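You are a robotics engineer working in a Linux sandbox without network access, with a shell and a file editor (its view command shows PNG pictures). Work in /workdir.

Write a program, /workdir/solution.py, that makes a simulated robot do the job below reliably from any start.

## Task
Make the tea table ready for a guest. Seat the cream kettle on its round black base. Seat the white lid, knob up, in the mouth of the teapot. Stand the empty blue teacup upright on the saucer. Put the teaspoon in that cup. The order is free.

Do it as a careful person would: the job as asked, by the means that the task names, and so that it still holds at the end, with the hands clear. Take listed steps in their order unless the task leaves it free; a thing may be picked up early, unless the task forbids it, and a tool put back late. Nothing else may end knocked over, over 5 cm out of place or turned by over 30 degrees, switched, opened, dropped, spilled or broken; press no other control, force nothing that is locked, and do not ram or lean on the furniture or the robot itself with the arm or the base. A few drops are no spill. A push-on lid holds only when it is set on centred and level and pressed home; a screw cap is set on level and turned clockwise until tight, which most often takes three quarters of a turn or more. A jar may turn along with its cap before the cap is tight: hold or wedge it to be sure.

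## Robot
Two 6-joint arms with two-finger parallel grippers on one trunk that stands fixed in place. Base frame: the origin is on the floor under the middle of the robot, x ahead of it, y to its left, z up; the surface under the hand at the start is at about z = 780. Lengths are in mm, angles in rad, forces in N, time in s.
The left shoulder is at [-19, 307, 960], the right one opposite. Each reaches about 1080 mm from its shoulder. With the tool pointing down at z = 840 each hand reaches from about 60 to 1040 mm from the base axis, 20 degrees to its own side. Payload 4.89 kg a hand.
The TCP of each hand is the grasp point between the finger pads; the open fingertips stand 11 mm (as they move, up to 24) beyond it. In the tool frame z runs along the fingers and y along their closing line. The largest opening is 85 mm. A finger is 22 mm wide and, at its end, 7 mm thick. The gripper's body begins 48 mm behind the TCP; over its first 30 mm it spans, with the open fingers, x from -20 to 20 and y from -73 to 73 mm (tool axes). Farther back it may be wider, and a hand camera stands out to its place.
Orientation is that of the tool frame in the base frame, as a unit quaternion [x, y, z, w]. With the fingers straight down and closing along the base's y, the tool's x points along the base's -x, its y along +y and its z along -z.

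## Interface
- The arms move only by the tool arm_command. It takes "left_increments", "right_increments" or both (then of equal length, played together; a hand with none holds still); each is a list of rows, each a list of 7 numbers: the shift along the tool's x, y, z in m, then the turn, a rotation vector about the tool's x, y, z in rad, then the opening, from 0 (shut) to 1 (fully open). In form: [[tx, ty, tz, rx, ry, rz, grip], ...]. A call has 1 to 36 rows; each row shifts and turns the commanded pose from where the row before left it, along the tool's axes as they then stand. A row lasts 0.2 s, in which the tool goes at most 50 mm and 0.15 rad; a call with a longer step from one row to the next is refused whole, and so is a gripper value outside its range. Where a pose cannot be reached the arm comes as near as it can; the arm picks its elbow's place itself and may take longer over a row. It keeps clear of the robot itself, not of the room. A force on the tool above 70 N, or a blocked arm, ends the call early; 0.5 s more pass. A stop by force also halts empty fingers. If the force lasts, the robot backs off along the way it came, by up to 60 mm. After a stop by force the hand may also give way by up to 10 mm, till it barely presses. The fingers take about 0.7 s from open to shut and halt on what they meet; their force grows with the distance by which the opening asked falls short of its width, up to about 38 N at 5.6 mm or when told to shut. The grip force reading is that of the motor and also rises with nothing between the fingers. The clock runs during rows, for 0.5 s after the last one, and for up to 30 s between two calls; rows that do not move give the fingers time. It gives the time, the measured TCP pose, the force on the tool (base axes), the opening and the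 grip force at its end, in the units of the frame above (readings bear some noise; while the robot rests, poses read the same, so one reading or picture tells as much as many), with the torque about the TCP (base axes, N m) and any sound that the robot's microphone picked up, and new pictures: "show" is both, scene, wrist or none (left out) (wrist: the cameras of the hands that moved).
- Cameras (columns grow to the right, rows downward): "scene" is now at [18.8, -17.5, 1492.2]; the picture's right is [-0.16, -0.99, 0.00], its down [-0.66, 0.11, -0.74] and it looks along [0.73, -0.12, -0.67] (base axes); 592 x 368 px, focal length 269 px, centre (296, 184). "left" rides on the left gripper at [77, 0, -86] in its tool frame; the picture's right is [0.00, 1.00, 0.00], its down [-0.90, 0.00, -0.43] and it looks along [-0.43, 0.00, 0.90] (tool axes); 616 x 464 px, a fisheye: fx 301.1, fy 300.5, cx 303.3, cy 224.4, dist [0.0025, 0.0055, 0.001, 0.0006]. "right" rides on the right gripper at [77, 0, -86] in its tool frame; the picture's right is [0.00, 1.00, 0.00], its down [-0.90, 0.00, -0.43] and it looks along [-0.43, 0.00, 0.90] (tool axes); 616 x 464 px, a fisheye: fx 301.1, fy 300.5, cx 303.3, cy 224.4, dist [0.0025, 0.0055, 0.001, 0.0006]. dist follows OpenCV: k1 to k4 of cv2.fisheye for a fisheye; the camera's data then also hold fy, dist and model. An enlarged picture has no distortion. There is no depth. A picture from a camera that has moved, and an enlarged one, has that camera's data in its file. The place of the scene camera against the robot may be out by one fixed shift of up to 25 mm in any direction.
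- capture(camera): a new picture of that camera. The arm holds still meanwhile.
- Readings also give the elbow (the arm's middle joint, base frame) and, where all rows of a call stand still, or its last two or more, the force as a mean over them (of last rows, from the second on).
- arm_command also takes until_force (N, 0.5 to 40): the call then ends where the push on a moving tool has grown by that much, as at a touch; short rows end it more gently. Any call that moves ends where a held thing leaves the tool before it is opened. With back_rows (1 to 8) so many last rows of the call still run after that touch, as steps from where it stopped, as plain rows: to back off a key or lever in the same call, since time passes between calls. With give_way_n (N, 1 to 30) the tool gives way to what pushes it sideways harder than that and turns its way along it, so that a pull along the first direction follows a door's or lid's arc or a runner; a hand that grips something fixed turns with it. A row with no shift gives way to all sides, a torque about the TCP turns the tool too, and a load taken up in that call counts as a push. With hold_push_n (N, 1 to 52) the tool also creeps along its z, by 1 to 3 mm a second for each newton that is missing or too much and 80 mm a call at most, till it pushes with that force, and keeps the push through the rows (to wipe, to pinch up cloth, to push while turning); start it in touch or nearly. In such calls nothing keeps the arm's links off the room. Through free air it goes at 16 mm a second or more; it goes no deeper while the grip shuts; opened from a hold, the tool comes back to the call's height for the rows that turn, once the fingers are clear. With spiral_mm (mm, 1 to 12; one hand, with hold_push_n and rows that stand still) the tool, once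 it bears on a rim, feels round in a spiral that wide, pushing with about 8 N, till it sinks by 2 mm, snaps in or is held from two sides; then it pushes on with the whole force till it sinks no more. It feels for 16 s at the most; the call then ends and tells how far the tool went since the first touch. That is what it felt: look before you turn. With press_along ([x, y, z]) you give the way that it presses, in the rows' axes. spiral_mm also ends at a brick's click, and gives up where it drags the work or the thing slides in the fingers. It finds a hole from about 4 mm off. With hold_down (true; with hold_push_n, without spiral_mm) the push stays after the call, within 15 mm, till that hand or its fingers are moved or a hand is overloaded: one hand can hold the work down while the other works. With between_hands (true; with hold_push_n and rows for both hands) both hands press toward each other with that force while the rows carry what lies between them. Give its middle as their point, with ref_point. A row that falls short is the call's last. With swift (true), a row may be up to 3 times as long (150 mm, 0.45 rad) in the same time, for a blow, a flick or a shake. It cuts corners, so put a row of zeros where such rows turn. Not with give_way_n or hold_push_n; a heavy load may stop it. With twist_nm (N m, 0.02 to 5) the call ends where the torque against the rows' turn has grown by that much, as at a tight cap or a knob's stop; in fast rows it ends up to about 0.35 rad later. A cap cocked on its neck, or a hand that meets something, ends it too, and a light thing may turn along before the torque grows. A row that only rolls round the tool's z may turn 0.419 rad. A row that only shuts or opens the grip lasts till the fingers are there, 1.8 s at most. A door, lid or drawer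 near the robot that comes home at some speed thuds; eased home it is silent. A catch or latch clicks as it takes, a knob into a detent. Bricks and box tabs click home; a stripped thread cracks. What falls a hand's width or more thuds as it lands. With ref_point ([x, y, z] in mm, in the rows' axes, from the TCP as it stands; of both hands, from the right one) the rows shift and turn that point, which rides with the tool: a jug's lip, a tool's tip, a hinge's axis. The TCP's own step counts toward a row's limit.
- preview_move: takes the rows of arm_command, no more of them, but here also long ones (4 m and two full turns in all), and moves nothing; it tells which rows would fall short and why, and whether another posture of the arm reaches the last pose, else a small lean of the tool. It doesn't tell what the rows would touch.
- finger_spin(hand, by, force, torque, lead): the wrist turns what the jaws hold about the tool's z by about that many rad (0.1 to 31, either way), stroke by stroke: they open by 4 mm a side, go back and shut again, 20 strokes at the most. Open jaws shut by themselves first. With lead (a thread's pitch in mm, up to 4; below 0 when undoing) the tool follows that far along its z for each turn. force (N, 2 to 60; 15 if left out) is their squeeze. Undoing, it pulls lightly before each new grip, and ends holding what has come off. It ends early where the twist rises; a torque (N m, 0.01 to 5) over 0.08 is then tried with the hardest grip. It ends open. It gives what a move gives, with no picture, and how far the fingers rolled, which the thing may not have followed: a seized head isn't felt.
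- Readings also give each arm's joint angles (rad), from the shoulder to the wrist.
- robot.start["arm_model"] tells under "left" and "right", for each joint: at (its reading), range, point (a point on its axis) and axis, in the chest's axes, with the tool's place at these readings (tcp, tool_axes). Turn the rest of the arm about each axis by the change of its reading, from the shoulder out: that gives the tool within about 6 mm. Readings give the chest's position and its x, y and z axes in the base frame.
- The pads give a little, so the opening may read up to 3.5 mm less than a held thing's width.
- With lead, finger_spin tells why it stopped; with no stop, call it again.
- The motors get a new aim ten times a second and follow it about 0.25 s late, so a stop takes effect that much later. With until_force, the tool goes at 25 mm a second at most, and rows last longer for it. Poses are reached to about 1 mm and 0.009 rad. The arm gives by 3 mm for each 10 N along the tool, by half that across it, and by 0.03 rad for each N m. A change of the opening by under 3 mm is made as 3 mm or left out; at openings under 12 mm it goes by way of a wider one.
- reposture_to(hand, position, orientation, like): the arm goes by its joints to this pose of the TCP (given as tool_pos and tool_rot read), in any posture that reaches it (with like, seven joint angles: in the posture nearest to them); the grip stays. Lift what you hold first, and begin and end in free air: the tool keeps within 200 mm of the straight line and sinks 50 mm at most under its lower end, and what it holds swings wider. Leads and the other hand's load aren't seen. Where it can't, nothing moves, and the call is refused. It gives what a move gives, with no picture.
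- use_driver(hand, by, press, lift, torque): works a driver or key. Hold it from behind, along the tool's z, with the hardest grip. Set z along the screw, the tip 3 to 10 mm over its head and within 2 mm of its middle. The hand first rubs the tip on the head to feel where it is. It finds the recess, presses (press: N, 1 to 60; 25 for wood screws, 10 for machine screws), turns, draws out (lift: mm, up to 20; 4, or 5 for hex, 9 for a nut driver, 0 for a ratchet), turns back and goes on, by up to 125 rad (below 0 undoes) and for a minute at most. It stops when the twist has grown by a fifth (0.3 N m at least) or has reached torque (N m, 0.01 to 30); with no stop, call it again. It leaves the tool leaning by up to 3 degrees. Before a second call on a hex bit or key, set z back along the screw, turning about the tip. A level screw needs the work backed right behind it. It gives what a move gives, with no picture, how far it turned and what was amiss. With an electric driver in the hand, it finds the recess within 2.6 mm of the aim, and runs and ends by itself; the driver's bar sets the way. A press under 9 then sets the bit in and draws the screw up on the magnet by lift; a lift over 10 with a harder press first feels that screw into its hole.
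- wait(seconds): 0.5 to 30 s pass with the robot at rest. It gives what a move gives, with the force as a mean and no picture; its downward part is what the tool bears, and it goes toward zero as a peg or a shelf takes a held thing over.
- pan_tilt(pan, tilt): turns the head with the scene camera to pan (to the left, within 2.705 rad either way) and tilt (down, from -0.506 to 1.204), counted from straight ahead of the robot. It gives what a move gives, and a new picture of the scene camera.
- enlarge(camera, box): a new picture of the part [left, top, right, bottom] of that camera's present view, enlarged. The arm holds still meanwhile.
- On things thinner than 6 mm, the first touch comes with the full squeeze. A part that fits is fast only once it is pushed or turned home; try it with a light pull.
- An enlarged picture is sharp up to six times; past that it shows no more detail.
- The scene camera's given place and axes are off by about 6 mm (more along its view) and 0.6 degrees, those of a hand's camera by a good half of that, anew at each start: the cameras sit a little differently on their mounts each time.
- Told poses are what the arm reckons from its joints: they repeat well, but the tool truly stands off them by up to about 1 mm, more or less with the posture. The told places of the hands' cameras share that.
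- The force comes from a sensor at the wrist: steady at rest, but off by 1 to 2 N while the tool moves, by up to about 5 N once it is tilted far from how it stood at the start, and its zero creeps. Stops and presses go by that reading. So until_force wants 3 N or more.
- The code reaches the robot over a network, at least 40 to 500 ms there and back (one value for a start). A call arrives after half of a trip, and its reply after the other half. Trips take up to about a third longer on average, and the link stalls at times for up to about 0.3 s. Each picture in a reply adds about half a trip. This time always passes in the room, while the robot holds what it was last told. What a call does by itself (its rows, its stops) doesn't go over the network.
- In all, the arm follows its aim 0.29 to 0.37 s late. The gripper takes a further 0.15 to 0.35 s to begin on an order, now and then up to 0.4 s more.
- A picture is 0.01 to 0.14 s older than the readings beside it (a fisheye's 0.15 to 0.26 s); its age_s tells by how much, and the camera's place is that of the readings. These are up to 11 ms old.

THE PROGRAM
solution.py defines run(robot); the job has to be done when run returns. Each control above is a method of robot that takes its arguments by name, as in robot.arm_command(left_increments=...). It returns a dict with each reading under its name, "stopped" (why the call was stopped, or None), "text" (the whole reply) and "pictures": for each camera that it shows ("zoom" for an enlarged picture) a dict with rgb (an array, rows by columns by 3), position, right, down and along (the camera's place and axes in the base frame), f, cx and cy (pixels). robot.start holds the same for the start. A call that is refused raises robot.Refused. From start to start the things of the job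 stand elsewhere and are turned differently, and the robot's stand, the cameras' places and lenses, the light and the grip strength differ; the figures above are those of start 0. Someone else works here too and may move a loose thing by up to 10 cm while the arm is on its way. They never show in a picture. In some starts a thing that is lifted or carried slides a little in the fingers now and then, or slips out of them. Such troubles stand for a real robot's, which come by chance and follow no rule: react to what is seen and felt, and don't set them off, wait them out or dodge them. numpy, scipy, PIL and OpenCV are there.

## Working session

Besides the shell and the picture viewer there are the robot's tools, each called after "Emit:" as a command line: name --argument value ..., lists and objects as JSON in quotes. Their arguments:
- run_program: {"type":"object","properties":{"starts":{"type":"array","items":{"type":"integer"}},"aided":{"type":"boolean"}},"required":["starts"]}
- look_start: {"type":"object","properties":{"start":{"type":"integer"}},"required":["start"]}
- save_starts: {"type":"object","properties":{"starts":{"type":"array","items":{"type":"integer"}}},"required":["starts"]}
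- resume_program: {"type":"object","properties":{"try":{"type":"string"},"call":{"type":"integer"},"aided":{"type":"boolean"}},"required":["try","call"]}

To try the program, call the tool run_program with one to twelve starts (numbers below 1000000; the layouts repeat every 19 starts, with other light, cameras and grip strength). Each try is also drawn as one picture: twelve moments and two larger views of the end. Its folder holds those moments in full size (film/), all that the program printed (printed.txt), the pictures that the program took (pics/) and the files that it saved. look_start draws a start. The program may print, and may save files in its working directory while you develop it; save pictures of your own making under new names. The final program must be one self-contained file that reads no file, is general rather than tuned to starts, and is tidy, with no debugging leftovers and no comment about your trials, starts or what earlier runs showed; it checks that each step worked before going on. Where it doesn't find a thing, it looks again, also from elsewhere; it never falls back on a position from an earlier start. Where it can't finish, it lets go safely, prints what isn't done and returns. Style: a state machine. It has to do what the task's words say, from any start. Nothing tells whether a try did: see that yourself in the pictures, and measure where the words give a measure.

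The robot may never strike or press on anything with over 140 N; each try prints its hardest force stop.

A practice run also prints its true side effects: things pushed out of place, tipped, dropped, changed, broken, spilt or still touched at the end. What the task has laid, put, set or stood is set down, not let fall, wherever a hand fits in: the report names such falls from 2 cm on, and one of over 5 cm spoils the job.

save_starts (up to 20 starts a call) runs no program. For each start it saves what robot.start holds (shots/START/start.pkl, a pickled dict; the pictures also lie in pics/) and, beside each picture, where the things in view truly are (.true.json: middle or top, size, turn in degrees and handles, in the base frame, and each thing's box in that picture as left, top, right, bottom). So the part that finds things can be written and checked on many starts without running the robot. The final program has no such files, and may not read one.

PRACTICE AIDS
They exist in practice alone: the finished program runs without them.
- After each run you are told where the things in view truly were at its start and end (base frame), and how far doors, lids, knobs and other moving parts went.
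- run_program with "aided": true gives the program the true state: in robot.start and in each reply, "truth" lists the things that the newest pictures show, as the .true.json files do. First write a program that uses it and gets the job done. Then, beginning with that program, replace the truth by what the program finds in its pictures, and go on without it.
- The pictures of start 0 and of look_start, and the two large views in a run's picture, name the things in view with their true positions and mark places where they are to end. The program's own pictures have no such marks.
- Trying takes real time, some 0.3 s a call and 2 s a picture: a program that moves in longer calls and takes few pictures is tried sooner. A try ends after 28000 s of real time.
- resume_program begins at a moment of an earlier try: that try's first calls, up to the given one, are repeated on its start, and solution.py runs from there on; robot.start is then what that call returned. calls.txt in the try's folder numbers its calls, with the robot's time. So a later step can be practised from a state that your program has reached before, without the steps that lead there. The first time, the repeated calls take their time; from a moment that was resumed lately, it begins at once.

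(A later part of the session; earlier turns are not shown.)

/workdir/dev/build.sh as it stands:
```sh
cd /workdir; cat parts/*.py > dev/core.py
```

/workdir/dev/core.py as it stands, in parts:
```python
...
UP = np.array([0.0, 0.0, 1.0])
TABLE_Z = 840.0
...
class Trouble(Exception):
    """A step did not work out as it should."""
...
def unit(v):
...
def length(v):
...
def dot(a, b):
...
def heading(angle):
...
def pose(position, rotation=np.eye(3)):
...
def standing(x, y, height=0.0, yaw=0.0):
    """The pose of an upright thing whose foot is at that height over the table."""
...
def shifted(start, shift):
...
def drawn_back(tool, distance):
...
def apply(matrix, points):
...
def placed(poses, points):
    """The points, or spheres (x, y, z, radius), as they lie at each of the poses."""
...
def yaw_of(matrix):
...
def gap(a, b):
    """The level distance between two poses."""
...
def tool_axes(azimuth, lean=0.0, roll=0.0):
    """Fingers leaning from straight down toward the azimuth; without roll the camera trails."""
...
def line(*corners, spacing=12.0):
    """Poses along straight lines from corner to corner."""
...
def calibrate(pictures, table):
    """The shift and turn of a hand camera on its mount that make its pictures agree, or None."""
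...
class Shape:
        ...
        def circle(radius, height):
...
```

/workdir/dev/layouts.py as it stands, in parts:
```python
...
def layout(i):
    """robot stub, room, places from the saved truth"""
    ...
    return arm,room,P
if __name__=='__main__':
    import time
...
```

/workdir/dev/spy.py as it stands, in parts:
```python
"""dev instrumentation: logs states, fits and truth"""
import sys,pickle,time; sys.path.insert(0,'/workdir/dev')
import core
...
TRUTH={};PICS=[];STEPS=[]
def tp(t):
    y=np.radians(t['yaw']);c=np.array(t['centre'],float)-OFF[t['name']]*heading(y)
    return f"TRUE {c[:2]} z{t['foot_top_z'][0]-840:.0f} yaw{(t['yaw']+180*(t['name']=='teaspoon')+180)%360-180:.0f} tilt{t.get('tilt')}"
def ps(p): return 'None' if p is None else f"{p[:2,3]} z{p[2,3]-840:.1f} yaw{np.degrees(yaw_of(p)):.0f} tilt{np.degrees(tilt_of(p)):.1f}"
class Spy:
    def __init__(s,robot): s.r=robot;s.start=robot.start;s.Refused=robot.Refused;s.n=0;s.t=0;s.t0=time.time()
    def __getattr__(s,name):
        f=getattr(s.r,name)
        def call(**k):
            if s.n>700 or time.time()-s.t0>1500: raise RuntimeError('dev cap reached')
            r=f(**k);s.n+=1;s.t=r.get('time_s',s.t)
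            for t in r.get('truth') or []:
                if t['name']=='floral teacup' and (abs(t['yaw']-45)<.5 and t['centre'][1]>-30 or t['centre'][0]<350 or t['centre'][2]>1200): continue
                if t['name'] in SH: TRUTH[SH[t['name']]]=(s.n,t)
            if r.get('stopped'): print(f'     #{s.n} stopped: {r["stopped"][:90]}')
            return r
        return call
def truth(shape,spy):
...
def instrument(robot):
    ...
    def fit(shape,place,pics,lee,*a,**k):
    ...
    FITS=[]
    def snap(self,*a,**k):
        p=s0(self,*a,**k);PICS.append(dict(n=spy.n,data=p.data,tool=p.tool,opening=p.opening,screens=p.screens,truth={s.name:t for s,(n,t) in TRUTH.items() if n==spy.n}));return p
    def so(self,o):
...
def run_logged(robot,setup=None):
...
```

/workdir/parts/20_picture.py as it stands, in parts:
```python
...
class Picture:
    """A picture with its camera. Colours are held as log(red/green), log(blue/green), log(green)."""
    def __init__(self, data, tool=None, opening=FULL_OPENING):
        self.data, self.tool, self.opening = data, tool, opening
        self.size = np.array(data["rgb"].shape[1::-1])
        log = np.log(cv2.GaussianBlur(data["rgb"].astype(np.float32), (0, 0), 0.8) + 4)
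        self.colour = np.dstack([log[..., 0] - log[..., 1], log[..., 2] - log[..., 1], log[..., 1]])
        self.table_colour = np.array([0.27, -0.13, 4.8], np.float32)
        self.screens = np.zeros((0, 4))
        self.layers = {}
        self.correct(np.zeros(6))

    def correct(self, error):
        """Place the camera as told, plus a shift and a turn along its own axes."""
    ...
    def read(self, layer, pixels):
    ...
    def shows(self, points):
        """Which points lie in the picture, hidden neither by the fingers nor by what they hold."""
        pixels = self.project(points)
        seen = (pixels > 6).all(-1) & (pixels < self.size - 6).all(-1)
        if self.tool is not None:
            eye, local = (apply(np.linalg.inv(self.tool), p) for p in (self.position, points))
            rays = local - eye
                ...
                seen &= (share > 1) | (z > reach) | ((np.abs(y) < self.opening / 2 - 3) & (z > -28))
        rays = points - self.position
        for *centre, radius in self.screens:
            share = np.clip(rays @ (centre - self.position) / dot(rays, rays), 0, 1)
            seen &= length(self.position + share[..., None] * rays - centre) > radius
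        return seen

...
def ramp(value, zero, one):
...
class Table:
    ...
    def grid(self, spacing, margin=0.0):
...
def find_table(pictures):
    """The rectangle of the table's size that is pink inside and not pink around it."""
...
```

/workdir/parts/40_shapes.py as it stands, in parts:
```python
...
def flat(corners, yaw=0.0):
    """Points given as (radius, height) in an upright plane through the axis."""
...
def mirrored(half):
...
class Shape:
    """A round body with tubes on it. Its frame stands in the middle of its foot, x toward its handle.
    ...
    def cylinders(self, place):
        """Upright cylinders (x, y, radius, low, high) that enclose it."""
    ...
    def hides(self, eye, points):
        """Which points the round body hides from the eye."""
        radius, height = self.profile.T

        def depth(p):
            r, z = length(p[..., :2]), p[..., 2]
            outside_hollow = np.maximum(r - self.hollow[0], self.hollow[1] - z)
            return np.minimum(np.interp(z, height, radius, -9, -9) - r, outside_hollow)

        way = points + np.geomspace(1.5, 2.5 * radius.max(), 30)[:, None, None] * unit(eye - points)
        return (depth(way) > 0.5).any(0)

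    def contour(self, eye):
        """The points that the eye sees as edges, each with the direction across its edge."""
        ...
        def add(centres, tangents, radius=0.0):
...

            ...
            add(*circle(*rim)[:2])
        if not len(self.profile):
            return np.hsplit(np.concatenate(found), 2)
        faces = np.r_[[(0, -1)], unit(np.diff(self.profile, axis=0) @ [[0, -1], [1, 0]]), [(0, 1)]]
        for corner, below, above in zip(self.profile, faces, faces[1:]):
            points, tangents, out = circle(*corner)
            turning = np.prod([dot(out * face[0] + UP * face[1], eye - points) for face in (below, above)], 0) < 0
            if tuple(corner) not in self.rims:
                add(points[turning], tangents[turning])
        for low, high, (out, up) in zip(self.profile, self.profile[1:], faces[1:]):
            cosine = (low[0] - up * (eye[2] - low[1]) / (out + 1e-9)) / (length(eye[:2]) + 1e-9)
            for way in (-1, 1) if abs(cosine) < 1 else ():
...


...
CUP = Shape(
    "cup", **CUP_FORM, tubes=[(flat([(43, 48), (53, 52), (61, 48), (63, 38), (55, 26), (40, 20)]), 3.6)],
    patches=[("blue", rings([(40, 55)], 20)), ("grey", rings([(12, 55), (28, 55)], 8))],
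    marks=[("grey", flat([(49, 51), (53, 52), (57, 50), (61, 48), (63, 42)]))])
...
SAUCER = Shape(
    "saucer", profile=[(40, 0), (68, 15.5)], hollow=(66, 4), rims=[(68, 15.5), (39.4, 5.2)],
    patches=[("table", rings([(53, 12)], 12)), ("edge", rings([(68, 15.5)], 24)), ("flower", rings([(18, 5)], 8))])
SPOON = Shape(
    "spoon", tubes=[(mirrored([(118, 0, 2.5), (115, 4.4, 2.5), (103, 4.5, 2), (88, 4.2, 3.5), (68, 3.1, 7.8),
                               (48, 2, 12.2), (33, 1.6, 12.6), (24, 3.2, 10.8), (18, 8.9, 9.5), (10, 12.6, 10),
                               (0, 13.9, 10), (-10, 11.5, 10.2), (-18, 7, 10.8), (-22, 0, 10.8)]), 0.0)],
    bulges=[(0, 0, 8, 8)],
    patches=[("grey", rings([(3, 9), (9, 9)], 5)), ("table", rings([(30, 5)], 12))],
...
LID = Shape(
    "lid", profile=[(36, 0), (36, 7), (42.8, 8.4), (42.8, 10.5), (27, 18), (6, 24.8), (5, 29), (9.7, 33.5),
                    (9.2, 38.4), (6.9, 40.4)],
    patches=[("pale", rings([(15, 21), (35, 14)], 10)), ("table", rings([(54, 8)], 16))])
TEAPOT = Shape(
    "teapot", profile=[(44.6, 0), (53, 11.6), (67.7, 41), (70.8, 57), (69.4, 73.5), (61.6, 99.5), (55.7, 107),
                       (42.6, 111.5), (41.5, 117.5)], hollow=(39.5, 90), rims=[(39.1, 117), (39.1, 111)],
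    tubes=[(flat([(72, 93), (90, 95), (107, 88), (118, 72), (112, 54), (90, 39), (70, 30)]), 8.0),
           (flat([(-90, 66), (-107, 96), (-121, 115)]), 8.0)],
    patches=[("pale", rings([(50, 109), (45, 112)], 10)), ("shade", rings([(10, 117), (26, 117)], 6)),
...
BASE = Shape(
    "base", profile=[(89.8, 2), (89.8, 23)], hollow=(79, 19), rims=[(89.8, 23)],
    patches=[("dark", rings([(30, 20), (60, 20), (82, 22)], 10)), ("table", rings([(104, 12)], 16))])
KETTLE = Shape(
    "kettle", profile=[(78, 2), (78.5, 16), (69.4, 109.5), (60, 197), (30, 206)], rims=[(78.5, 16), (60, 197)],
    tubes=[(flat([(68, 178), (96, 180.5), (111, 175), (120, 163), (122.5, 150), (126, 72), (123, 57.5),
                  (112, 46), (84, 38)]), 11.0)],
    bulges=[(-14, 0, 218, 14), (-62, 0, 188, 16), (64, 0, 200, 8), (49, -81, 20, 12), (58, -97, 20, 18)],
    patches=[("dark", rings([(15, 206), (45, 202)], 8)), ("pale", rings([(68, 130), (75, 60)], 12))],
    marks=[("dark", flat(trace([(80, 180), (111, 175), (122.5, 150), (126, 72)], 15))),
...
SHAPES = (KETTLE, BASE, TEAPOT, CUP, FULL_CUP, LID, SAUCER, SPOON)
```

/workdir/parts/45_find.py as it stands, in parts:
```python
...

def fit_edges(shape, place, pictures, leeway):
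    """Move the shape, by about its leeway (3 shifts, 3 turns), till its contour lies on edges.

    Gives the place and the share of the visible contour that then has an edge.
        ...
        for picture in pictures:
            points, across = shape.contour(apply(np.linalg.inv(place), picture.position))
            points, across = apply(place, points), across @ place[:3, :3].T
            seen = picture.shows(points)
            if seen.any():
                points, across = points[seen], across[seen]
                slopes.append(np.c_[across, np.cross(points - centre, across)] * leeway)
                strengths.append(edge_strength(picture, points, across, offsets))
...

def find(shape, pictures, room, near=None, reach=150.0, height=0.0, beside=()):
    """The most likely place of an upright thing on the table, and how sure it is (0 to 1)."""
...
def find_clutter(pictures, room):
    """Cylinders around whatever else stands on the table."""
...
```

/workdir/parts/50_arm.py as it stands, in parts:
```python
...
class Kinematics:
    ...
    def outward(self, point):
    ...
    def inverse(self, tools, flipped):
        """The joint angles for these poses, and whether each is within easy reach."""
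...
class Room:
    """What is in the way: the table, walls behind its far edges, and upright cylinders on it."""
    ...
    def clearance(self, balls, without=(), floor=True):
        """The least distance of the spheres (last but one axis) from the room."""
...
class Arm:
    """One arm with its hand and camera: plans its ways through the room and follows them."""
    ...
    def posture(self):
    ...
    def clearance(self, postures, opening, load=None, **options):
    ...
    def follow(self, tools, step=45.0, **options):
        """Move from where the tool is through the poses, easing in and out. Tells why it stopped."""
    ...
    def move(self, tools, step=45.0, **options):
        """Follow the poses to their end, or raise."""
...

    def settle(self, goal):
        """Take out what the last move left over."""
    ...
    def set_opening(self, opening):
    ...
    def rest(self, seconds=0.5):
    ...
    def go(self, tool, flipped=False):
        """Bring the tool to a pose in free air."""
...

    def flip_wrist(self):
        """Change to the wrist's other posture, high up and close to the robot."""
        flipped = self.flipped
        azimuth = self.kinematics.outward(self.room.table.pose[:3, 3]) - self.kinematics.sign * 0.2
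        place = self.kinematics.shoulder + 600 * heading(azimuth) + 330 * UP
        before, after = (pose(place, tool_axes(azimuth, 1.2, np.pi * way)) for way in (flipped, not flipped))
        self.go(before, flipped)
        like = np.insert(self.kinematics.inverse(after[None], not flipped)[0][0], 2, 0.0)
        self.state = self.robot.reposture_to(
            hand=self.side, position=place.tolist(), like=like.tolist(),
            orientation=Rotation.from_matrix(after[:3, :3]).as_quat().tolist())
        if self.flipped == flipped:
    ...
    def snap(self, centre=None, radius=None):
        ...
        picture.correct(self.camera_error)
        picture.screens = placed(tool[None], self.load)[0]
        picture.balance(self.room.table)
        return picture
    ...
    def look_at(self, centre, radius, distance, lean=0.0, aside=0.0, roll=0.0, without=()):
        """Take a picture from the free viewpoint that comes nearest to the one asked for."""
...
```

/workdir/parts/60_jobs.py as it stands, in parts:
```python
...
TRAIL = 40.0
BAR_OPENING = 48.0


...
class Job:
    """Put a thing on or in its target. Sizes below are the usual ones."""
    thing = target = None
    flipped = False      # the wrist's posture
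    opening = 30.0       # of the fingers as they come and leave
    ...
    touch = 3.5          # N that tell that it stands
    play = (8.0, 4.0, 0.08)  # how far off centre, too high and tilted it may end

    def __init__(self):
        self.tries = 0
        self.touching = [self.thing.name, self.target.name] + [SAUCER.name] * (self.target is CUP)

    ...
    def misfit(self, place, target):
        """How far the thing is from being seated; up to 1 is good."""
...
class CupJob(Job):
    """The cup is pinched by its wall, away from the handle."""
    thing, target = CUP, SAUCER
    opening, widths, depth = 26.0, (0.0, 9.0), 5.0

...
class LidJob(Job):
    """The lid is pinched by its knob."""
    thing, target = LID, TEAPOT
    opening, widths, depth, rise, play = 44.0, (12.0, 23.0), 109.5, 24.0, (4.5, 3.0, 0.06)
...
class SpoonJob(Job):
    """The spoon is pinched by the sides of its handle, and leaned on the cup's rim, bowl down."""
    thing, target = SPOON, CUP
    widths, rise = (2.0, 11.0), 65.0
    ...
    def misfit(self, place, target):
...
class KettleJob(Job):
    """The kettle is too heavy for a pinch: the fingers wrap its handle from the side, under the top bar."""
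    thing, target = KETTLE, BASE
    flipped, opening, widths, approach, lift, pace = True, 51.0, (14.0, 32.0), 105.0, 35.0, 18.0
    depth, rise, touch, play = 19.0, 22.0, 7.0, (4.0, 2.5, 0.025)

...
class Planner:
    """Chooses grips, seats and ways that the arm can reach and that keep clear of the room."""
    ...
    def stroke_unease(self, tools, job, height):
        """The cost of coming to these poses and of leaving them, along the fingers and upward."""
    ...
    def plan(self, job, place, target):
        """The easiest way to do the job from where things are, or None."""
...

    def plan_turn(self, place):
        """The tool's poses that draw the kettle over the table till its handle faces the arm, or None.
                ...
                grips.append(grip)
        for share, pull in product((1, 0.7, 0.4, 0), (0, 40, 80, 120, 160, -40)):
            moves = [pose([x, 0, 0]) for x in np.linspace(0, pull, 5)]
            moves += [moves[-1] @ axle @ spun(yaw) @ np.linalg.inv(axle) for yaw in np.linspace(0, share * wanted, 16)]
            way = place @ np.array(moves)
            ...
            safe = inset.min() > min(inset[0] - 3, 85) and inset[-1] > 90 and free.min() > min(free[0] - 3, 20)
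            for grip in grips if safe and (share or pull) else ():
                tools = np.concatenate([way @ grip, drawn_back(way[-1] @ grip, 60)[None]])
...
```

```bash
cd /workdir && python3 - <<'E'
def sub(p,a,b):
    s=open(p).read(); assert s.count(a)==1,(p,a,s.count(a)); open(p,'w').write(s.replace(a,b))
sub('parts/40_shapes.py','''    "kettle", profile=[(78, 2), (78.5, 16), (69.4, 109.5), (60, 197), (30, 206)], rims=[(78.5, 16), (60, 197)],
    tubes=[(flat([(68, 178), (96, 180.5), (111, 175), (120, 163), (122.5, 150), (126, 72), (123, 57.5),
                  (112, 46), (84, 38)]), 11.0)],
    bulges=[(-14, 0, 218, 14), (-62, 0, 188, 16), (64, 0, 200, 8), (49, -81, 20, 12), (58, -97, 20, 18)],
''','''    "kettle", profile=[(78.3, 3.5), (78.9, 18.4), (70.3, 103), (59.6, 193.8), (58.5, 196.8), (58.7, 200.1),
                       (52.7, 204.7), (22, 208)], rims=[(78.9, 18.4), (59.6, 193.8), (58.5, 196.8)],
    tubes=[(flat([(66, 178), (96.8, 180.2), (110.5, 174.6), (119.8, 162.1), (122.1, 150.2), (125.2, 69.6),
                  (123, 57.5), (112, 46), (84, 38)]), 11.3), (mirrored([(61.4, 13, 199.4)]), 3.2)],
    fittings=[((-12.7, 0, 0), Shape("knob", profile=[(5.7, 209.4), (4.6, 214.7), (10.5, 219), (10.7, 224.3),
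                                                     (8.5, 227)]))],
    bulges=[(-13, 0, 218, 14), (-62, 0, 188, 16), (49, -81, 20, 12), (58, -97, 20, 18)],
''')
sub('parts/40_shapes.py','''        radius, height = self.profile.T

        def depth(p):
            r, z = length(p[..., :2]), p[..., 2]
            outside_hollow = np.maximum(r - self.hollow[0], self.hollow[1] - z)
            return np.minimum(np.interp(z, height, radius, -9, -9) - r, outside_hollow)

        way = points + np.geomspace(1.5, 2.5 * radius.max(), 30)[:, None, None] * unit(eye - points)
        return (depth(way) > 0.5).any(0)
''','''        if not len(self.profile):
            return np.zeros(len(points), bool)
        radius, height = self.profile.T
        rays, reach = unit(eye - points), np.hypot(radius.max(), np.ptp(height) / 2)
        entry = np.maximum(dot(self.middle * UP - points, rays) - reach, 0)
        way = points + (entry + np.linspace(1.2, np.sqrt(2 * reach), 36)[:, None] ** 2)[..., None] * rays
        r, z = length(way[..., :2]), way[..., 2]
        outside_hollow = np.maximum(r - self.hollow[0], self.hollow[1] - z)
        return (np.minimum(np.interp(z, height, radius, -9, -9) - r, outside_hollow) > 0.5).any(0)
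''')
sub('parts/40_shapes.py','hollow=(79, 19)','hollow=(80, 16)')
sub('parts/20_picture.py','''        self.screens = np.zeros((0, 4))
''','')
sub('parts/20_picture.py','''        rays = points - self.position
        for *centre, radius in self.screens:
            share = np.clip(rays @ (centre - self.position) / dot(rays, rays), 0, 1)
            seen &= length(self.position + share[..., None] * rays - centre) > radius
''','')
sub('parts/20_picture.py','hidden neither by the fingers nor by what they hold.','not hidden by the fingers.')
sub('parts/50_arm.py','''        picture.screens = placed(tool[None], self.load)[0]
''','')
sub('parts/45_find.py','''def fit_edges(shape, place, pictures, leeway):
    """Move the shape, by about its leeway (3 shifts, 3 turns), till its contour lies on edges.
''','''def visible_contour(shape, place, picture, others=()):
    """The contour's points and directions as far as the picture shows them, and what share that is."""
    points, across = shape.contour(apply(np.linalg.inv(place), picture.position))
    points, across = apply(place, points), across @ place[:3, :3].T
    seen = picture.shows(points)
    for other, other_place in others:
        seen &= ~other.hides(*(apply(np.linalg.inv(other_place), p) for p in (picture.position, points)))
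    return points[seen], across[seen], seen.mean()


def fit_edges(shape, place, pictures, leeway, others=()):
    """Move the shape, by about its leeway (3 shifts, 3 turns), till its contour lies on edges.
''')
sub('parts/45_find.py','''            points, across = shape.contour(apply(np.linalg.inv(place), picture.position))
            points, across = apply(place, points), across @ place[:3, :3].T
            seen = picture.shows(points)
            if seen.any():
                points, across = points[seen], across[seen]
''','''            points, across, seen = visible_contour(shape, place, picture, others)
            if seen:
''')
sub('parts/45_find.py','''def find(shape,''','''def fit_loose(shape, place, pictures, others=()):
    """Fit a thing that may have shifted or tipped any way, as in the fingers or on another thing."""
    best = (place, 0.0)
    for jolt in np.r_[np.zeros((1, 6)), np.eye(6), -np.eye(6)]:
        start = place @ pose(shape.middle + 12 * jolt[:3], turn(0.25 * jolt[3:])) @ pose(-shape.middle)
        best = max(best, fit_edges(shape, start, pictures, [7, 7, 7, 0.1, 0.1, 0.1], others), key=lambda fit: fit[1])
        if best[1] > 0.75:
            break
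    return best


def find(shape,''')
sub('parts/50_arm.py','''    def settle(self, goal):''','''    def feel(self, tool, step, force):
        """Move slowly to a pose, but stop at a touch. Tells how much of the way is left."""
        stopped = self.follow(tool.reshape(-1, 4, 4), step, until_force=force)
        return length(self.tool[:3, 3] - tool.reshape(-1, 4, 4)[-1, :3, 3]) if stopped else 0.0

    def settle(self, goal):''')
sub('parts/60_jobs.py','opening, widths, depth = 26.0, (0.0, 9.0), 5.0','opening, widths, depth = 26.0, (2.0, 11.0), 5.0')
sub('parts/60_jobs.py','depth, rise, touch, play = 19.0, 22.0, 7.0, (4.0, 2.5, 0.025)','depth, rise, touch, sink, play = 16.0, 24.0, 7.0, 3.0, (7.0, 3.0, 0.03)')
sub('parts/60_jobs.py','''    play = (8.0''','''    sink = 0.0           # how much lower the hand then goes, to be rid of the weight
    play = (8.0''')
sub('parts/60_jobs.py','''    def plan_turn(''','''    def spare_tool(self, job, held, origin):
        """The tool's pose that puts the held thing on a free part of the table near its origin, or None."""
        room = self.arm.room
        points = np.r_[origin[None, :3, 3], room.table.grid(35.0, -100).reshape(-1, 3)]
        places = np.array([standing(x, y, yaw=yaw_of(origin)) for x, y, _ in points])
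        tools = places @ np.linalg.inv(held)
        free = room.clearance(placed(places, job.thing.balls[::3]), floor=False)
        from_target = room.distance(points + 10 * UP, set(room.things) - {job.target.name}) - job.thing.size
        costs = self.stroke_unease(tools, job, job.rise) + length(points - points[0]) / 200
        costs += np.where(free > 8, ramp(free, 40, 0) + 3 * ramp(from_target, 100, 0), np.inf)
        for index in np.argsort(costs)[:12]:
            end = shifted(tools[index], job.lift * UP)
            if np.isfinite(costs[index]) and self.carry(job, self.arm.tool, end, held) is not None:
                return tools[index]
        return None

    def plan_turn(''')
E
cat > parts/70_machine.py <<'E'
# ---------------------------------------------------------------- the state machine

State = Enum("State", "PREPARE SURVEY CHOOSE LOOK TURN APPROACH GRASP CARRY ALIGN SET_DOWN RELEASE CHECK "
                      "RECOVER PARK INSPECT FINISH DONE")

# Views of the table: x and y of the point looked at (table frame), distance, lean, roll.
SURVEY_VIEWS = [(-260, 0, 460, 0, 0), (-100, 0, 370, 0, 1.5), (-60, 0, 400, 0, -1.5), (-60, 0, 440, 0.7, 0),
                (40, 120, 480, 0, 0), (260, 130, 480, 0, 0), (260, -120, 480, 0, 0)]
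# Where one view is not enough: how far the next ones go aside and lean.
OTHER_SIDES = [(0.0, 0.0), (0.5, 0.35), (-0.5, 0.35)]
SURE = 0.4        # the least score with which a thing counts as found
MATCH = 0.55      # the least share of its contour that has to lie on edges
MOST_TRIES = 8
MOST_SURVEYS = 5
MOST_STEPS = 300


class TeaTable:
    def __init__(self, robot):
        self.robot = robot
        self.jobs = [CupJob(), LidJob(), KettleJob(), SpoonJob()]
        self.done = set()
        self.places = {}      # the pose of each thing that is known and not held
        self.surveys = 0
        self.room = self.arm = self.planner = None
        self.job = self.plan = None
        self.engaged = False  # are the fingers at or around a thing?
        self.held = None      # the pose of the held thing in the tool's frame
        self.origin = None    # where it was taken from

    def run(self):
        state = State.PREPARE
        for step in range(MOST_STEPS, 0, -1):
            state = State.FINISH if step == 1 else state
            try:
                state = getattr(self, state.name.lower())()
            except (Trouble, self.robot.Refused) as trouble:
                print(f"{state.name.lower()}: {trouble}")
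                state = {State.PREPARE: State.FINISH, State.FINISH: State.DONE}.get(state, State.RECOVER)
            if state is State.DONE:
                break
        for job in self.jobs:
            if job not in self.done:
                print(f"Not done: {job.words}.")

    # ------------------------------------------------------------ knowing where things are

    def note(self, shape, place):
        self.places[shape] = place
        self.room.things[shape.name] = shape.cylinders(place)

    def others(self, shape):
        """The things that may hide this one."""
        found = [(other, place) for other, place in self.places.items() if other is not shape]
        return found + ([] if self.held is None else [(self.job.thing, self.arm.tool @ self.held)])

    def refit(self, shape, place, pictures):
        """Lay the thing's contour on the pictures; one that rests on another may be raised and tilted."""
        if any(job.thing is shape for job in self.jobs):
            free = self.room.clearance(placed(place[None], shape.balls), [shape.name, "clutter"], floor=False)
            if free[0] < 0:
                return fit_loose(shape, place, pictures, self.others(shape))
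            place = standing(*place[:2, 3], yaw=yaw_of(place))
        return fit_edges(shape, place, pictures, [6, 6, 0, 0, 0, 0.04 * bool(shape.marks)], self.others(shape))

    def confirm(self, shape, pictures):
        """Is the thing still where it was last seen? If so its place is refined."""
        place, share = self.refit(shape, self.places[shape], pictures)
        if share >= MATCH:
            self.note(shape, place)
        return share >= MATCH

    def spot(self, shape, pictures, near=None):
        """Is the thing seen, at its last place or elsewhere? If so its place is noted."""
        beside = [name for job in self.jobs if shape.name in job.touching for name in job.touching]
        place, sure = find(shape, pictures, self.room, near, beside=beside if shape in self.places else ())
        guesses = [place] * int(sure >= SURE) + ([self.places[shape]] if shape in self.places else [])
        place, share = max((self.refit(shape, guess, pictures) for guess in guesses),
                           key=lambda fit: fit[1], default=(None, 0.0))
        if share >= MATCH:
            self.note(shape, place)
        return share >= MATCH

    def view(self, shape, aside, lean):
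        centre = apply(self.places[shape], shape.middle)
        return self.arm.look_at(centre, shape.size + 100, 220 + 1.5 * shape.size, lean + 0.002 * shape.size, aside,
                                without=self.job.touching)

    def locate(self, shape):
        """Look at the thing from close by, if need be from other sides, and see to its neighbours too."""
        for aside, lean in OTHER_SIDES:
            picture = self.view(shape, aside, lean)
            if self.spot(shape, [picture], self.places[shape]):
                break
        else:
            self.job.lost = shape
            raise Trouble(f"the {shape.name} is not near its last place")
        for other, place in self.others(shape):
            in_view = visible_contour(other, place, picture, self.others(other))[2] > 0.6
            if in_view and other not in (self.job.thing, self.job.target) and not self.confirm(other, [picture]):
                self.spot(other, [picture], place)

    def is_seated(self):
        """Look whether the job's thing sits as it should, from further sides before saying no."""
        job, pictures = self.job, []
        for aside, lean in OTHER_SIDES:
            pictures.append(self.view(job.thing, aside, lean))
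            seen = [self.confirm(shape, pictures) for shape in (job.thing, job.target)]
            if all(seen) and job.misfit(self.places[job.thing], self.places[job.target]) <= 1:
                return True
        return False

    # ------------------------------------------------------------ the hand and what it holds

    def hold(self, held):
        self.held = held
        self.arm.load = np.zeros((0, 4)) if held is None else placed(held[None], self.job.thing.balls)[0]

    def has_grip(self):
        return self.job.widths[0] < self.arm.width < self.job.widths[1]

    def hover(self, tool, opening, distance, flipped=False):
        """Wait short of the tool's pose (in the thing's frame); tells whether the thing is still there."""
        arm, thing = self.arm, self.job.thing
        arm.set_opening(opening)
        arm.go(drawn_back(self.places[thing] @ tool, distance), flipped)
        arm.rest()
        before = self.places[thing]
        return self.confirm(thing, [arm.snap()]) and gap(self.places[thing], before) < 8

    def take(self, tool):
        """Feel the way to the tool's pose and shut the fingers there."""
        self.engaged = True
        left = self.arm.feel(tool, 4, 6)
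        if left > 4:
            raise Trouble("the fingers met something on their way")
        if not left:
            self.arm.settle(tool)
        self.arm.set_opening(0.0)
        if not self.has_grip():
            raise Trouble(f"the fingers missed the {self.job.thing.name}")

    def see_held(self):
        """Take a picture and measure how the thing lies in the fingers."""
        self.arm.rest()
        if not self.has_grip():
            raise Trouble(f"the {self.job.thing.name} has left the fingers")
        picture = self.arm.snap()
        place, share = fit_loose(self.job.thing, picture.tool @ self.held, [picture])
        if share < MATCH:
            raise Trouble(f"the {self.job.thing.name} is not seen in the fingers")
        self.hold(np.linalg.inv(picture.tool) @ place)
        return picture

    def seated_tool(self):
        return self.places[self.job.target] @ self.plan.seat @ np.linalg.inv(self.held)

    def lower(self, tool):
        """Bring the held thing down to about the tool's pose, till it touches."""
        arm, job, above = self.arm, self.job, shifted(tool, 10 * UP)
        if arm.tool[2, 3] <= above[2, 3] or not arm.feel(above, 4, job.touch + 2):
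            arm.settle(above)
            arm.feel(shifted(tool, -7 * UP), 1.2, job.touch)
        if job.sink:
            arm.move(shifted(arm.tool, -job.sink * UP), 1.2)

    def let_go(self):
        """Open the fingers and draw them back; what they held is expected right below."""
        arm, job = self.arm, self.job
        if self.held is not None:
            place, target = arm.tool @ self.held, self.places[job.target]
            if gap(place, target) > 30:
                place = standing(*place[:2, 3], yaw=yaw_of(place))
            elif not self.has_grip():
                place = target @ self.plan.seat
            self.note(job.thing, place)
            self.hold(None)
        arm.set_opening(job.opening)
        self.engaged = False
        if arm.feel(drawn_back(arm.tool, job.approach), 5, 8):
            raise Trouble("the fingers caught on something as they left")

    # ------------------------------------------------------------ states

    def prepare(self):
        """Find the table, choose the nearer arm, and take the other out of the way."""
        start = self.robot.start
        pictures = [Picture(start["pictures"]["scene"])] + [
            Picture(start["pictures"][side], Arm(self.robot, side, None).tool) for side in ("left", "right")]
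        table = find_table(pictures)
        for pan in (0.0, -0.8, 0.8):
            if table is None:
                pictures.append(Picture(self.robot.pan_tilt(pan=pan, tilt=0.7)["pictures"]["scene"]))
                table = find_table(pictures)
        if table is None:
            raise Trouble("the table is not seen")
        self.room = Room(table)
        self.room.things["unseen"] = [(*table.pose[:2, 3], 540, TABLE_Z, TABLE_Z + 235)]
        sides = ("left", "right") if table.pose[1, 3] > 0 else ("right", "left")
        self.arm, idle = (Arm(self.robot, side, self.room) for side in sides)
        self.planner = Planner(self.arm)
        idle.go(pose(idle.kinematics.shoulder + [340, 170 * idle.kinematics.sign, 240], tool_axes(0.0)))
        return State.SURVEY

    def survey(self):
        """Look over the whole table, each time from other sides; the first time calibrates the camera."""
        arm, table = self.arm, self.room.table
        aside, more = OTHER_SIDES[self.surveys % len(OTHER_SIDES)]
        self.surveys += 1
        pictures = [arm.look_at(apply(table.pose, [x, y, 0]), 300, distance, max(lean, more), aside, roll, ["unseen"])
                    for x, y, distance, lean, roll in SURVEY_VIEWS]
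        if "unseen" in self.room.things:
            error = calibrate(pictures, table)
            if error is None:
                raise Trouble("the pictures of the table do not agree")
            arm.camera_error = error
            for picture in pictures:
                picture.correct(error)
            self.room = arm.room = Room(find_table(pictures) or table)
        for shape in SHAPES:
            if self.spot(shape, pictures):
                for job in self.jobs:
                    job.lost = None if job.lost is shape else job.lost
        self.room.things["clutter"] = find_clutter(pictures, self.room)
        return State.CHOOSE

    def choose(self):
        """Take the next job; one that keeps failing lets the others go first, and the spoon waits for its cup."""
        left = [job for job in self.jobs if job not in self.done and job.tries < MOST_TRIES]
        left = [job for job in left if not any(other.thing is job.target for other in left)]
        if not left:
            return State.INSPECT
        job = self.job = min(left, key=lambda job: job.tries // 3)
        if job.thing in self.places and job.target in self.places and job.lost is None:
            return State.LOOK
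        job.tries += 3
        return State.SURVEY if self.surveys < MOST_SURVEYS else State.CHOOSE

    def look(self):
        """See where the job's two things are now, and plan the grip and the seat."""
        job = self.job
        job.tries += 1
        self.locate(job.target)
        self.locate(job.thing)
        if job.misfit(self.places[job.thing], self.places[job.target]) <= 1:
            return State.CHECK
        self.plan = self.planner.plan(job, self.places[job.thing], self.places[job.target])
        if self.plan is not None:
            return State.APPROACH
        if job.thing is KETTLE:
            return State.TURN
        raise Trouble(f"no grip on the {job.thing.name} is within reach")

    def turn(self):
        """Lead the kettle round by the top of its handle, so that the hand can get at the handle's side."""
        arm, place = self.arm, self.places[KETTLE]
        tools = self.planner.plan_turn(place)
        if tools is None:
            raise Trouble("the kettle can't be turned")
        tools = np.linalg.inv(place) @ tools
        if self.hover(tools[0], BAR_OPENING, 60):
            self.take(self.places[KETTLE] @ tools[0])
            arm.feel(self.places[KETTLE] @ tools, 5, 25)
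            place = arm.tool @ np.linalg.inv(tools[0])
            self.note(KETTLE, standing(*place[:2, 3], yaw=yaw_of(place)))
            self.let_go()
        return State.CHOOSE

    def approach(self):
        job = self.job
        return State.GRASP if self.hover(self.plan.grip.coming, job.opening, job.approach, job.flipped) else State.CHOOSE

    def grasp(self):
        job, grip = self.job, self.plan.grip
        self.take(self.places[job.thing] @ grip.coming)
        self.origin = self.places.pop(job.thing)
        del self.room.things[job.thing.name]
        self.hold(np.linalg.inv(grip.shut))
        self.arm.move(shifted(self.arm.tool, job.lift * UP), 6)
        self.see_held()
        return State.CARRY

    def carry(self):
        way = self.planner.carry(self.job, self.arm.tool, shifted(self.seated_tool(), self.job.rise * UP), self.held)
        if way is None:
            raise Trouble(f"no clear way to the {self.job.target.name}")
        self.arm.move(way[1:], self.job.pace)
        return State.ALIGN

    def align(self):
        """Over the target: measure the held thing again, and the target too if it shows from here."""
        target, picture = self.job.target, self.see_held()
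        in_view = visible_contour(target, self.places[target], picture, self.others(target))[2] > 0.15
        if in_view and not (self.confirm(target, [picture]) or self.spot(target, [picture], self.places[target])):
            raise Trouble(f"the {target.name} is no longer there")
        above = shifted(self.seated_tool(), self.job.rise * UP)
        if length(above[:3, 3] - self.arm.tool[:3, 3]) > 12:
            self.job.tries += 1
            return State.CARRY if self.job.tries < MOST_TRIES else State.RECOVER
        self.arm.move(above, 5)
        return State.SET_DOWN

    def set_down(self):
        """Lower the thing till it touches; it is let go only if it has come down to its seat."""
        job = self.job
        self.lower(self.seated_tool())
        self.see_held()
        if job.misfit(self.arm.tool @ self.held, self.places[job.target]) > 1.3:
            raise Trouble(f"the {job.thing.name} did not come down to its seat")
        return State.RELEASE

    def release(self):
        self.let_go()
        return State.CHECK

    def check(self):
        if not self.is_seated():
            raise Trouble(f"the {self.job.thing.name} does not sit as it should")
        self.done.add(self.job)
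        return State.CHOOSE

    def recover(self):
        """After any trouble: be rid of what is held, get the hand clear, and start the job anew."""
        self.arm.rest()
        if self.held is not None and self.has_grip():
            return State.PARK
        if self.engaged:
            self.let_go()
        return State.CHOOSE

    def park(self):
        """Put the held thing down on a free part of the table, or else right where it is."""
        arm, job = self.arm, self.job
        job.parkings += 1
        tool = None
        if job.parkings < MOST_TRIES:
            missing = job.rise - (arm.tool[2, 3] - self.seated_tool()[2, 3])
            if missing > 2 and gap(arm.tool, self.seated_tool()) < 30:
                arm.move(shifted(arm.tool, missing * UP), 6)
            tool = self.planner.spare_tool(job, self.held, self.origin)
        if tool is None:
            tool = shifted(arm.tool, (TABLE_Z - (arm.tool @ self.held)[2, 3]) * UP)
        else:
            arm.move(self.planner.carry(job, arm.tool, shifted(tool, job.lift * UP), self.held)[1:], job.pace)
        self.lower(tool)
        self.let_go()
        return State.CHOOSE

    def inspect(self):
        """Look at all that was done once more; what no longer holds is taken up again."""
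        for self.job in [job for job in self.jobs if job in self.done]:
            self.done.remove(self.job)
            self.job.tries += 1
            self.check()
        return State.FINISH

    def finish(self):
        """Leave the hand empty and well above the table."""
        if self.held is not None:
            self.job.parkings = MOST_TRIES
            self.park()
        if self.engaged:
            self.let_go()
        if self.arm is not None:
            self.arm.go(self.arm.rest_pose(self.arm.flipped), self.arm.flipped)
        return State.DONE


def run(robot):
    TeaTable(robot).run()
E
python3 - <<'E'
def sub(p,a,b):
    s=open(p).read(); assert s.count(a)==1,(p,a,s.count(a)); open(p,'w').write(s.replace(a,b))
import os; os.chdir('/workdir')
sub('parts/50_arm.py','''    def flip_wrist(self):
        """Change to the wrist's other posture, high up and close to the robot."""
        flipped = self.flipped
        azimuth = self.kinematics.outward(self.room.table.pose[:3, 3]) - self.kinematics.sign * 0.2
        place = self.kinematics.shoulder + 600 * heading(azimuth) + 330 * UP
        before, after = (pose(place, tool_axes(azimuth, 1.2, np.pi * way)) for way in (flipped, not flipped))
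        self.go(before, flipped)
        like = np.insert(self.kinematics.inverse(after[None], not flipped)[0][0], 2, 0.0)
        self.state = self.robot.reposture_to(
            hand=self.side, position=place.tolist(), like=like.tolist(),
''','''    def rest_pose(self, flipped):
        """A pose high over the table and close to the robot."""
        azimuth = self.kinematics.outward(self.room.table.pose[:3, 3]) - self.kinematics.sign * 0.2
        return pose(self.kinematics.shoulder + 600 * heading(azimuth) + 330 * UP,
                    tool_axes(azimuth, 1.2, np.pi * flipped))

    def flip_wrist(self):
        """Change to the wrist's other posture."""
        flipped = self.flipped
        self.go(self.rest_pose(flipped), flipped)
        after = self.rest_pose(not flipped)
        like = np.insert(self.kinematics.inverse(after[None], not flipped)[0][0], 2, 0.0)
        self.state = self.robot.reposture_to(
            hand=self.side, position=after[:3, 3].tolist(), like=like.tolist(),
''')
sub('parts/60_jobs.py','''        self.tries = 0
''','''        self.tries = self.parkings = 0
        self.lost = None  # the thing or the target, while it is not found
''')
sub('parts/60_jobs.py','''    thing = target = None
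''','''    thing = target = words = None
''')
sub('parts/60_jobs.py','thing, target = CUP, SAUCER','thing, target, words = CUP, SAUCER, "the blue cup on the saucer"')
sub('parts/60_jobs.py','thing, target = LID, TEAPOT','thing, target, words = LID, TEAPOT, "the lid in the teapot"')
sub('parts/60_jobs.py','thing, target = SPOON, CUP','thing, target, words = SPOON, CUP, "the spoon in the cup"')
sub('parts/60_jobs.py','thing, target = KETTLE, BASE','thing, target, words = KETTLE, BASE, "the kettle on its base"')
sub('dev/spy.py','screens=p.screens,','')
E
sh dev/build.sh && python3 /tmp/k3.py
```

```text
 0 cup 0.00 | lid 0.20 | [turn 100 pull 80 lean 0.65 0.1s] kettle 0.00 | spoon 0.00 |
 1 cup 0.00 | lid 0.00 | [turn -84 pull 0 lean 0.50 0.1s] kettle 0.00 | spoon 0.00 |
 2 cup 0.00 | lid 0.35 | [turn 114 pull 120 lean 0.65 0.2s] kettle 0.00 | spoon 0.00 |
 3 cup 0.00 | lid 0.35 | kettle 0.00 | spoon 0.00 |
 4 cup 0.00 | lid 0.20 | kettle 0.00 | spoon 0.00 |
 5 cup 0.00 | lid 0.20 | [turn -95 pull 0 lean 0.35 0.1s] kettle 0.00 | spoon 0.00 |
 6 cup 0.00 | lid 0.20 | [turn -61 pull 0 lean 0.00 0.1s] kettle 0.00 | spoon 0.00 |
 7 cup 0.00 | lid 0.35 | kettle 0.00 | spoon 0.00 |
 8 cup 0.00 | lid 0.35 | [turn 101 pull 120 lean 0.20 0.2s] kettle 0.00 | spoon 0.60 |
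 9 cup 0.00 | lid 0.35 | [turn 123 pull 80 lean 0.35 0.1s] kettle 0.00 | spoon 0.00 |
10 cup 0.00 | lid 0.20 | kettle 0.00 | spoon 0.00 |
11 cup 0.00 | lid 0.35 | kettle 0.00 | spoon 0.60 |
12 cup 0.00 | lid 0.35 | [turn 79 pull 80 lean 0.50 0.3s] kettle 0.00 | spoon 1.00 |
13 cup 0.00 | lid 0.35 | kettle 0.00 | spoon 0.00 |
14 cup 0.00 | lid 0.35 | [turn 0 pull 40 lean 0.50 0.8s] [turn 0 pull 40 lean 0.50 0.7s] [turn 0 pull 40 lean 0.50 0.8s] [turn 0 pull 40 lean 0.50 0.6s] kettle NONE | spoon 0.80 |
15 cup 0.00 | lid 0.35 | [turn -126 pull 0 lean 0.50 0.1s] kettle 0.00 | spoon 0.00 |
16 cup 0.00 | lid 0.20 | [turn 0 pull 40 lean 0.35 0.7s] [turn 0 pull 40 lean 0.65 0.7s] [turn 0 pull 40 lean 0.50 0.7s] [turn 0 pull 40 lean 0.65 0.6s] kettle NONE | spoon 0.00 |
17 cup 0.00 | lid 0.50 | [turn 83 pull 40 lean 0.65 0.3s] kettle 0.00 | spoon 0.00 |
18 cup 0.00 | lid 0.35 | kettle 0.00 | spoon 0.00 |
```

```bash
cd /workdir && cat > dev/topview.py <<'E'
from layouts import *
def topview(arm,room,extra=(),s=.55,title=''):
    im=np.full((int(760*s),int(1080*s),3),255,np.uint8)
    def px(p):
        q=apply(room.table.inverse,[p[0],p[1],840]);return (int((q[0]+540)*s),int((330-q[1])*s))
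    cv2.rectangle(im,(int(95*s),int(65*s)),(int(985*s),int(595*s)),(0,0,0),1)
    for n,rows in room.things.items():
        for x,y,r,lo,hi in rows: cv2.circle(im,px((x,y)),int(r*s),(0,0,255) if n=='kettle' else (150,150,150),1)
    for way in extra:
        for p in way: cv2.line(im,px(p[:2,3]),px(apply(p,[120,0,0])),(255,0,0),1)
        for x,y,r,lo,hi in KETTLE.cylinders(way[-1]): cv2.circle(im,px((x,y)),int(r*s),(0,160,0),1)
    k=[r for r in room.things['kettle']][-1];cv2.line(im,px(k),px(arm.kinematics.shoulder),(0,200,200),1)
    cv2.putText(im,title,(5,20),0,.6,(0,0,0),1)
    return im
if __name__=='__main__':
    ims=[]
    for i in (14,16,2,12,17,9):
        arm,room,P=layout(i);ims.append(topview(arm,room,title=str(i)))
    cv2.imwrite('/tmp/v1.png',np.vstack([np.hstack(ims[:3]),np.hstack(ims[3:])]))
E
cd dev && python3 topview.py
```

```text
(no output)
```

View /tmp/v1.png

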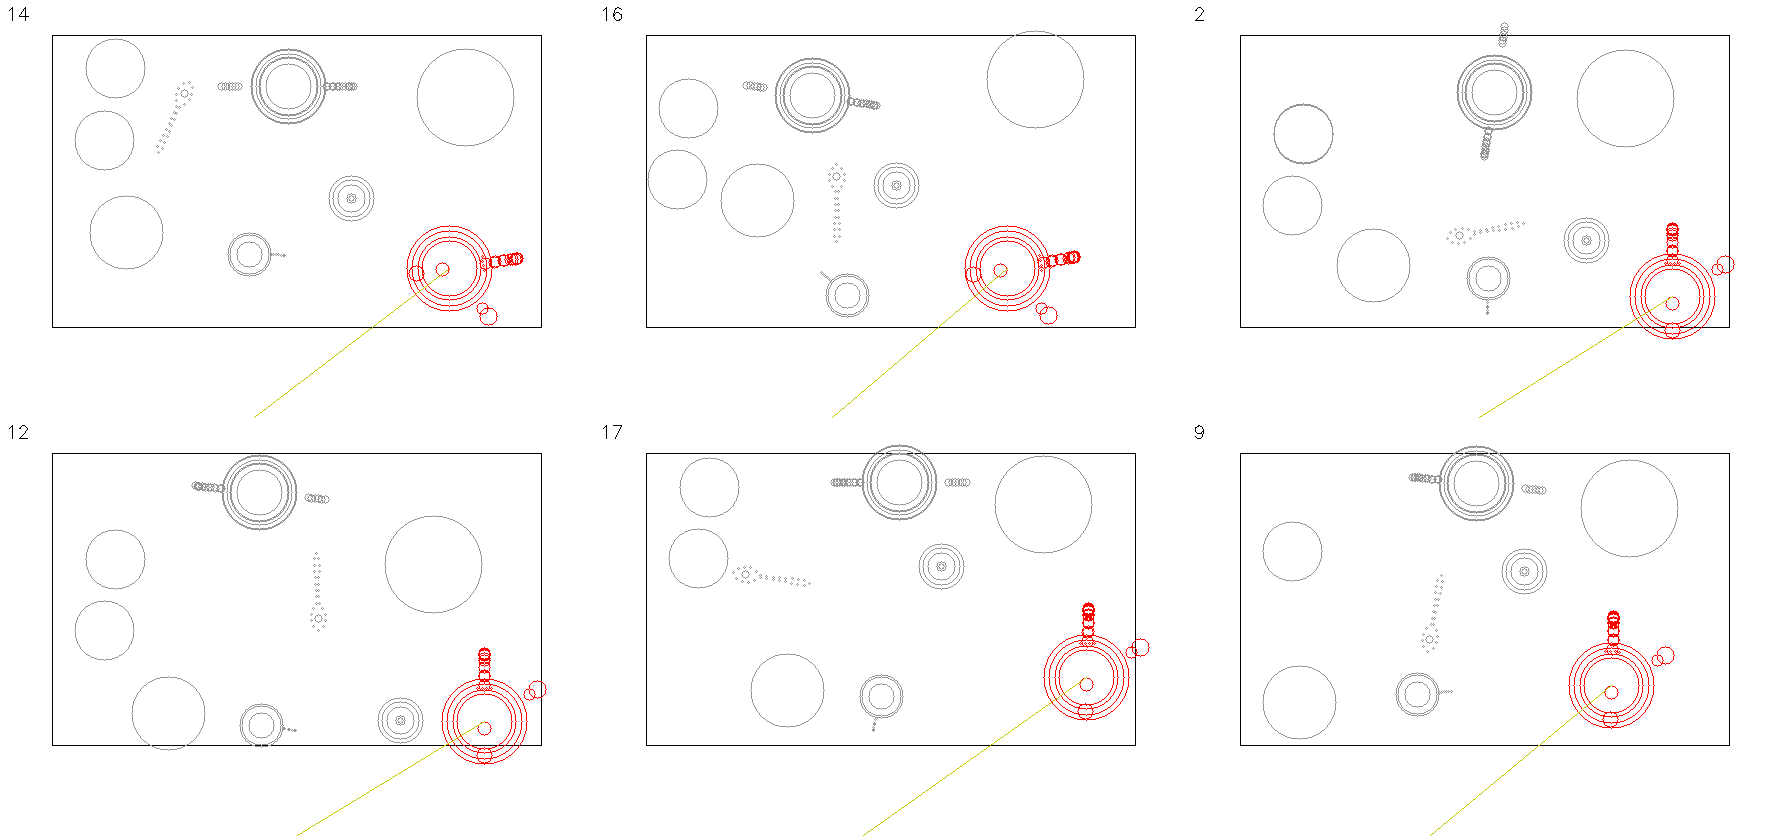

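```bash
cd /workdir && python3 - <<'E'
def sub(p,a,b):
    s=open(p).read(); assert s.count(a)==1,(p,a,s.count(a)); open(p,'w').write(s.replace(a,b))
sub('parts/60_jobs.py','''        for share, pull in product((1, 0.7, 0.4, 0), (0, 40, 80, 120, 160, -40)):''','''        swings = (wanted, wanted - np.copysign(2 * np.pi, wanted))
        for share, swing, pull in product((1, 0.8, 0.6, 0.4), swings, (0, 40, 80, 120, 160, -40)):''')
sub('parts/60_jobs.py','np.linspace(0, share * wanted, 16)]','np.linspace(0, share * swing, 24)]')
sub('parts/60_jobs.py','grips if safe and (share or pull) else ()','grips if safe else ()')
sub('parts/60_jobs.py','BAR_OPENING = 48.0\n','')
s=open('parts/60_jobs.py').read().replace('BAR_OPENING','KettleJob.opening');open('parts/60_jobs.py','w').write(s)
p='parts/70_machine.py'
sub(p,'self.engaged = False  # are the fingers at or around a thing?','self.way_out = 0.0    # how far the fingers have to draw back to be clear')
sub(p,'''    def hover(self, tool, opening, distance, flipped=False):''','''    def hover(self, tool, distance, flipped=False):''')
sub(p,'''        arm.set_opening(opening)
''','''        arm.set_opening(self.job.opening)
''')
sub(p,'self.engaged = True','self.way_out = length(tool[:3, 3] - self.arm.tool[:3, 3])')
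sub(p,'''        self.engaged = False
        if arm.feel(drawn_back(arm.tool, job.approach), 5, 8):''','''        clear, self.way_out = drawn_back(arm.tool, self.way_out), 0.0
        if arm.feel(clear, 5, 8):''')
s=open(p).read().replace('if self.engaged:','if self.way_out:').replace('BAR_OPENING, 60','60').replace('job.opening, job.approach, job.flipped','job.approach, job.flipped');open(p,'w').write(s)
sub('dev/spy.py','''    def snap(self''','''    l0=core.fit_loose
    def loose(shape,place,pics,*a,**k):
        depth[0]+=1;p,s=l0(shape,place,pics,*a,**k);depth[0]-=1
        print(f'     loose {shape.name} {s:.2f} {ps(p)} d{(p-place)[:3,3]}  {truth(shape,spy)}');FITS.append((spy.n,shape.name,place,p));return p,s
    core.fit_loose=loose
    def snap(self''')
sub('dev/spy.py','''def tp(t):
''','''def tp(t):
    if t['name']=='kettle' and t['tilt']:
        y=np.radians(t['yaw']);th=max(t['foot_top_z'][1]-t['foot_top_z'][0]-196,0)/216
        c=np.array([*t['centre'][:2],np.mean(t['foot_top_z'])])+turn(y*UP)@turn([0,-th,0])@[-31.5,0,-98]
        return f"TRUE(nose down) {c[:2]} z{c[2]-840:.0f} yaw{t['yaw']:.0f} tilt{np.degrees(th):.1f}"
''')
sub('dev/spy.py','''            if r.get('stopped'): print(f'     #{s.n} stopped: {r["stopped"][:90]}')''','''            if r.get('stopped'): print(f'     #{s.n} stopped: {r["stopped"][:150]}'.replace('the force on the tool changed by as much as was asked','TOUCH').split('TOUCH;')[0],[r.get(x+'_contact_force') for x in ('left','right') if x+'_increments' in k])
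            if s.trace and name=='arm_command': print(f'     #{s.n}',*[np.array(r['right_'+x]) for x in ('tool_pos','contact_force','torque','width')],truth(KETTLE,s))''')
sub('dev/spy.py','class Spy:\n','class Spy:\n    trace=False\n')
E
sh dev/build.sh && python3 /tmp/k3.py | cut -c1-110 && cat > solution.py <<'E'
import sys; sys.path.insert(0,'/workdir/dev')
from spy import *
def run(robot):
    Spy.trace=True
    def setup(m): m.jobs=[m.jobs[2]]
    run_logged(robot,setup)
E
```

```text
 0 cup 0.00 | lid 0.20 | [turn 100 pull 80 lean 0.65 0.2s] kettle 0.00 | spoon 0.00 |
 1 cup 0.00 | lid 0.00 | [turn -84 pull 0 lean 0.50 0.1s] kettle 0.00 | spoon 0.00 |
 2 cup 0.00 | lid 0.35 | [turn 114 pull 120 lean 0.65 0.2s] kettle 0.00 | spoon 0.00 |
 3 cup 0.00 | lid 0.35 | kettle 0.00 | spoon 0.00 |
 4 cup 0.00 | lid 0.20 | kettle 0.00 | spoon 0.00 |
 5 cup 0.00 | lid 0.20 | [turn -95 pull 0 lean 0.35 0.1s] kettle 0.00 | spoon 0.00 |
 6 cup 0.00 | lid 0.20 | [turn -61 pull 0 lean 0.00 0.1s] kettle 0.00 | spoon 0.00 |
 7 cup 0.00 | lid 0.35 | kettle 0.00 | spoon 0.00 |
 8 cup 0.00 | lid 0.35 | [turn 101 pull 120 lean 0.20 0.2s] kettle 0.00 | spoon 0.60 |
 9 cup 0.00 | lid 0.35 | [turn 123 pull 80 lean 0.35 0.2s] kettle 0.00 | spoon 0.00 |
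10 cup 0.00 | lid 0.20 | kettle 0.00 | spoon 0.00 |
11 cup 0.00 | lid 0.35 | kettle 0.00 | spoon 0.60 |
12 cup 0.00 | lid 0.35 | [turn 68 pull 80 lean 0.50 1.0s] NOTURN kettle NONE | spoon 0.00 |
13 cup 0.00 | lid 0.35 | kettle 0.00 | spoon 0.00 |
14 cup 0.00 | lid 0.35 | NOTURN kettle NONE | spoon 0.80 |
15 cup 0.00 | lid 0.35 | [turn -126 pull 0 lean 0.50 0.1s] kettle 0.00 | spoon 0.00 |
16 cup 0.00 | lid 0.20 | [turn 161 pull 0 lean 0.35 0.7s] [turn 36 pull 80 lean 0.00 0.6s] [turn 13 pull 40 le
17 cup 0.00 | lid 0.50 | [turn 95 pull 40 lean 0.65 0.6s] kettle 0.00 | spoon 0.00 |
18 cup 0.00 | lid 0.35 | kettle 0.00 | spoon 0.00 |
```

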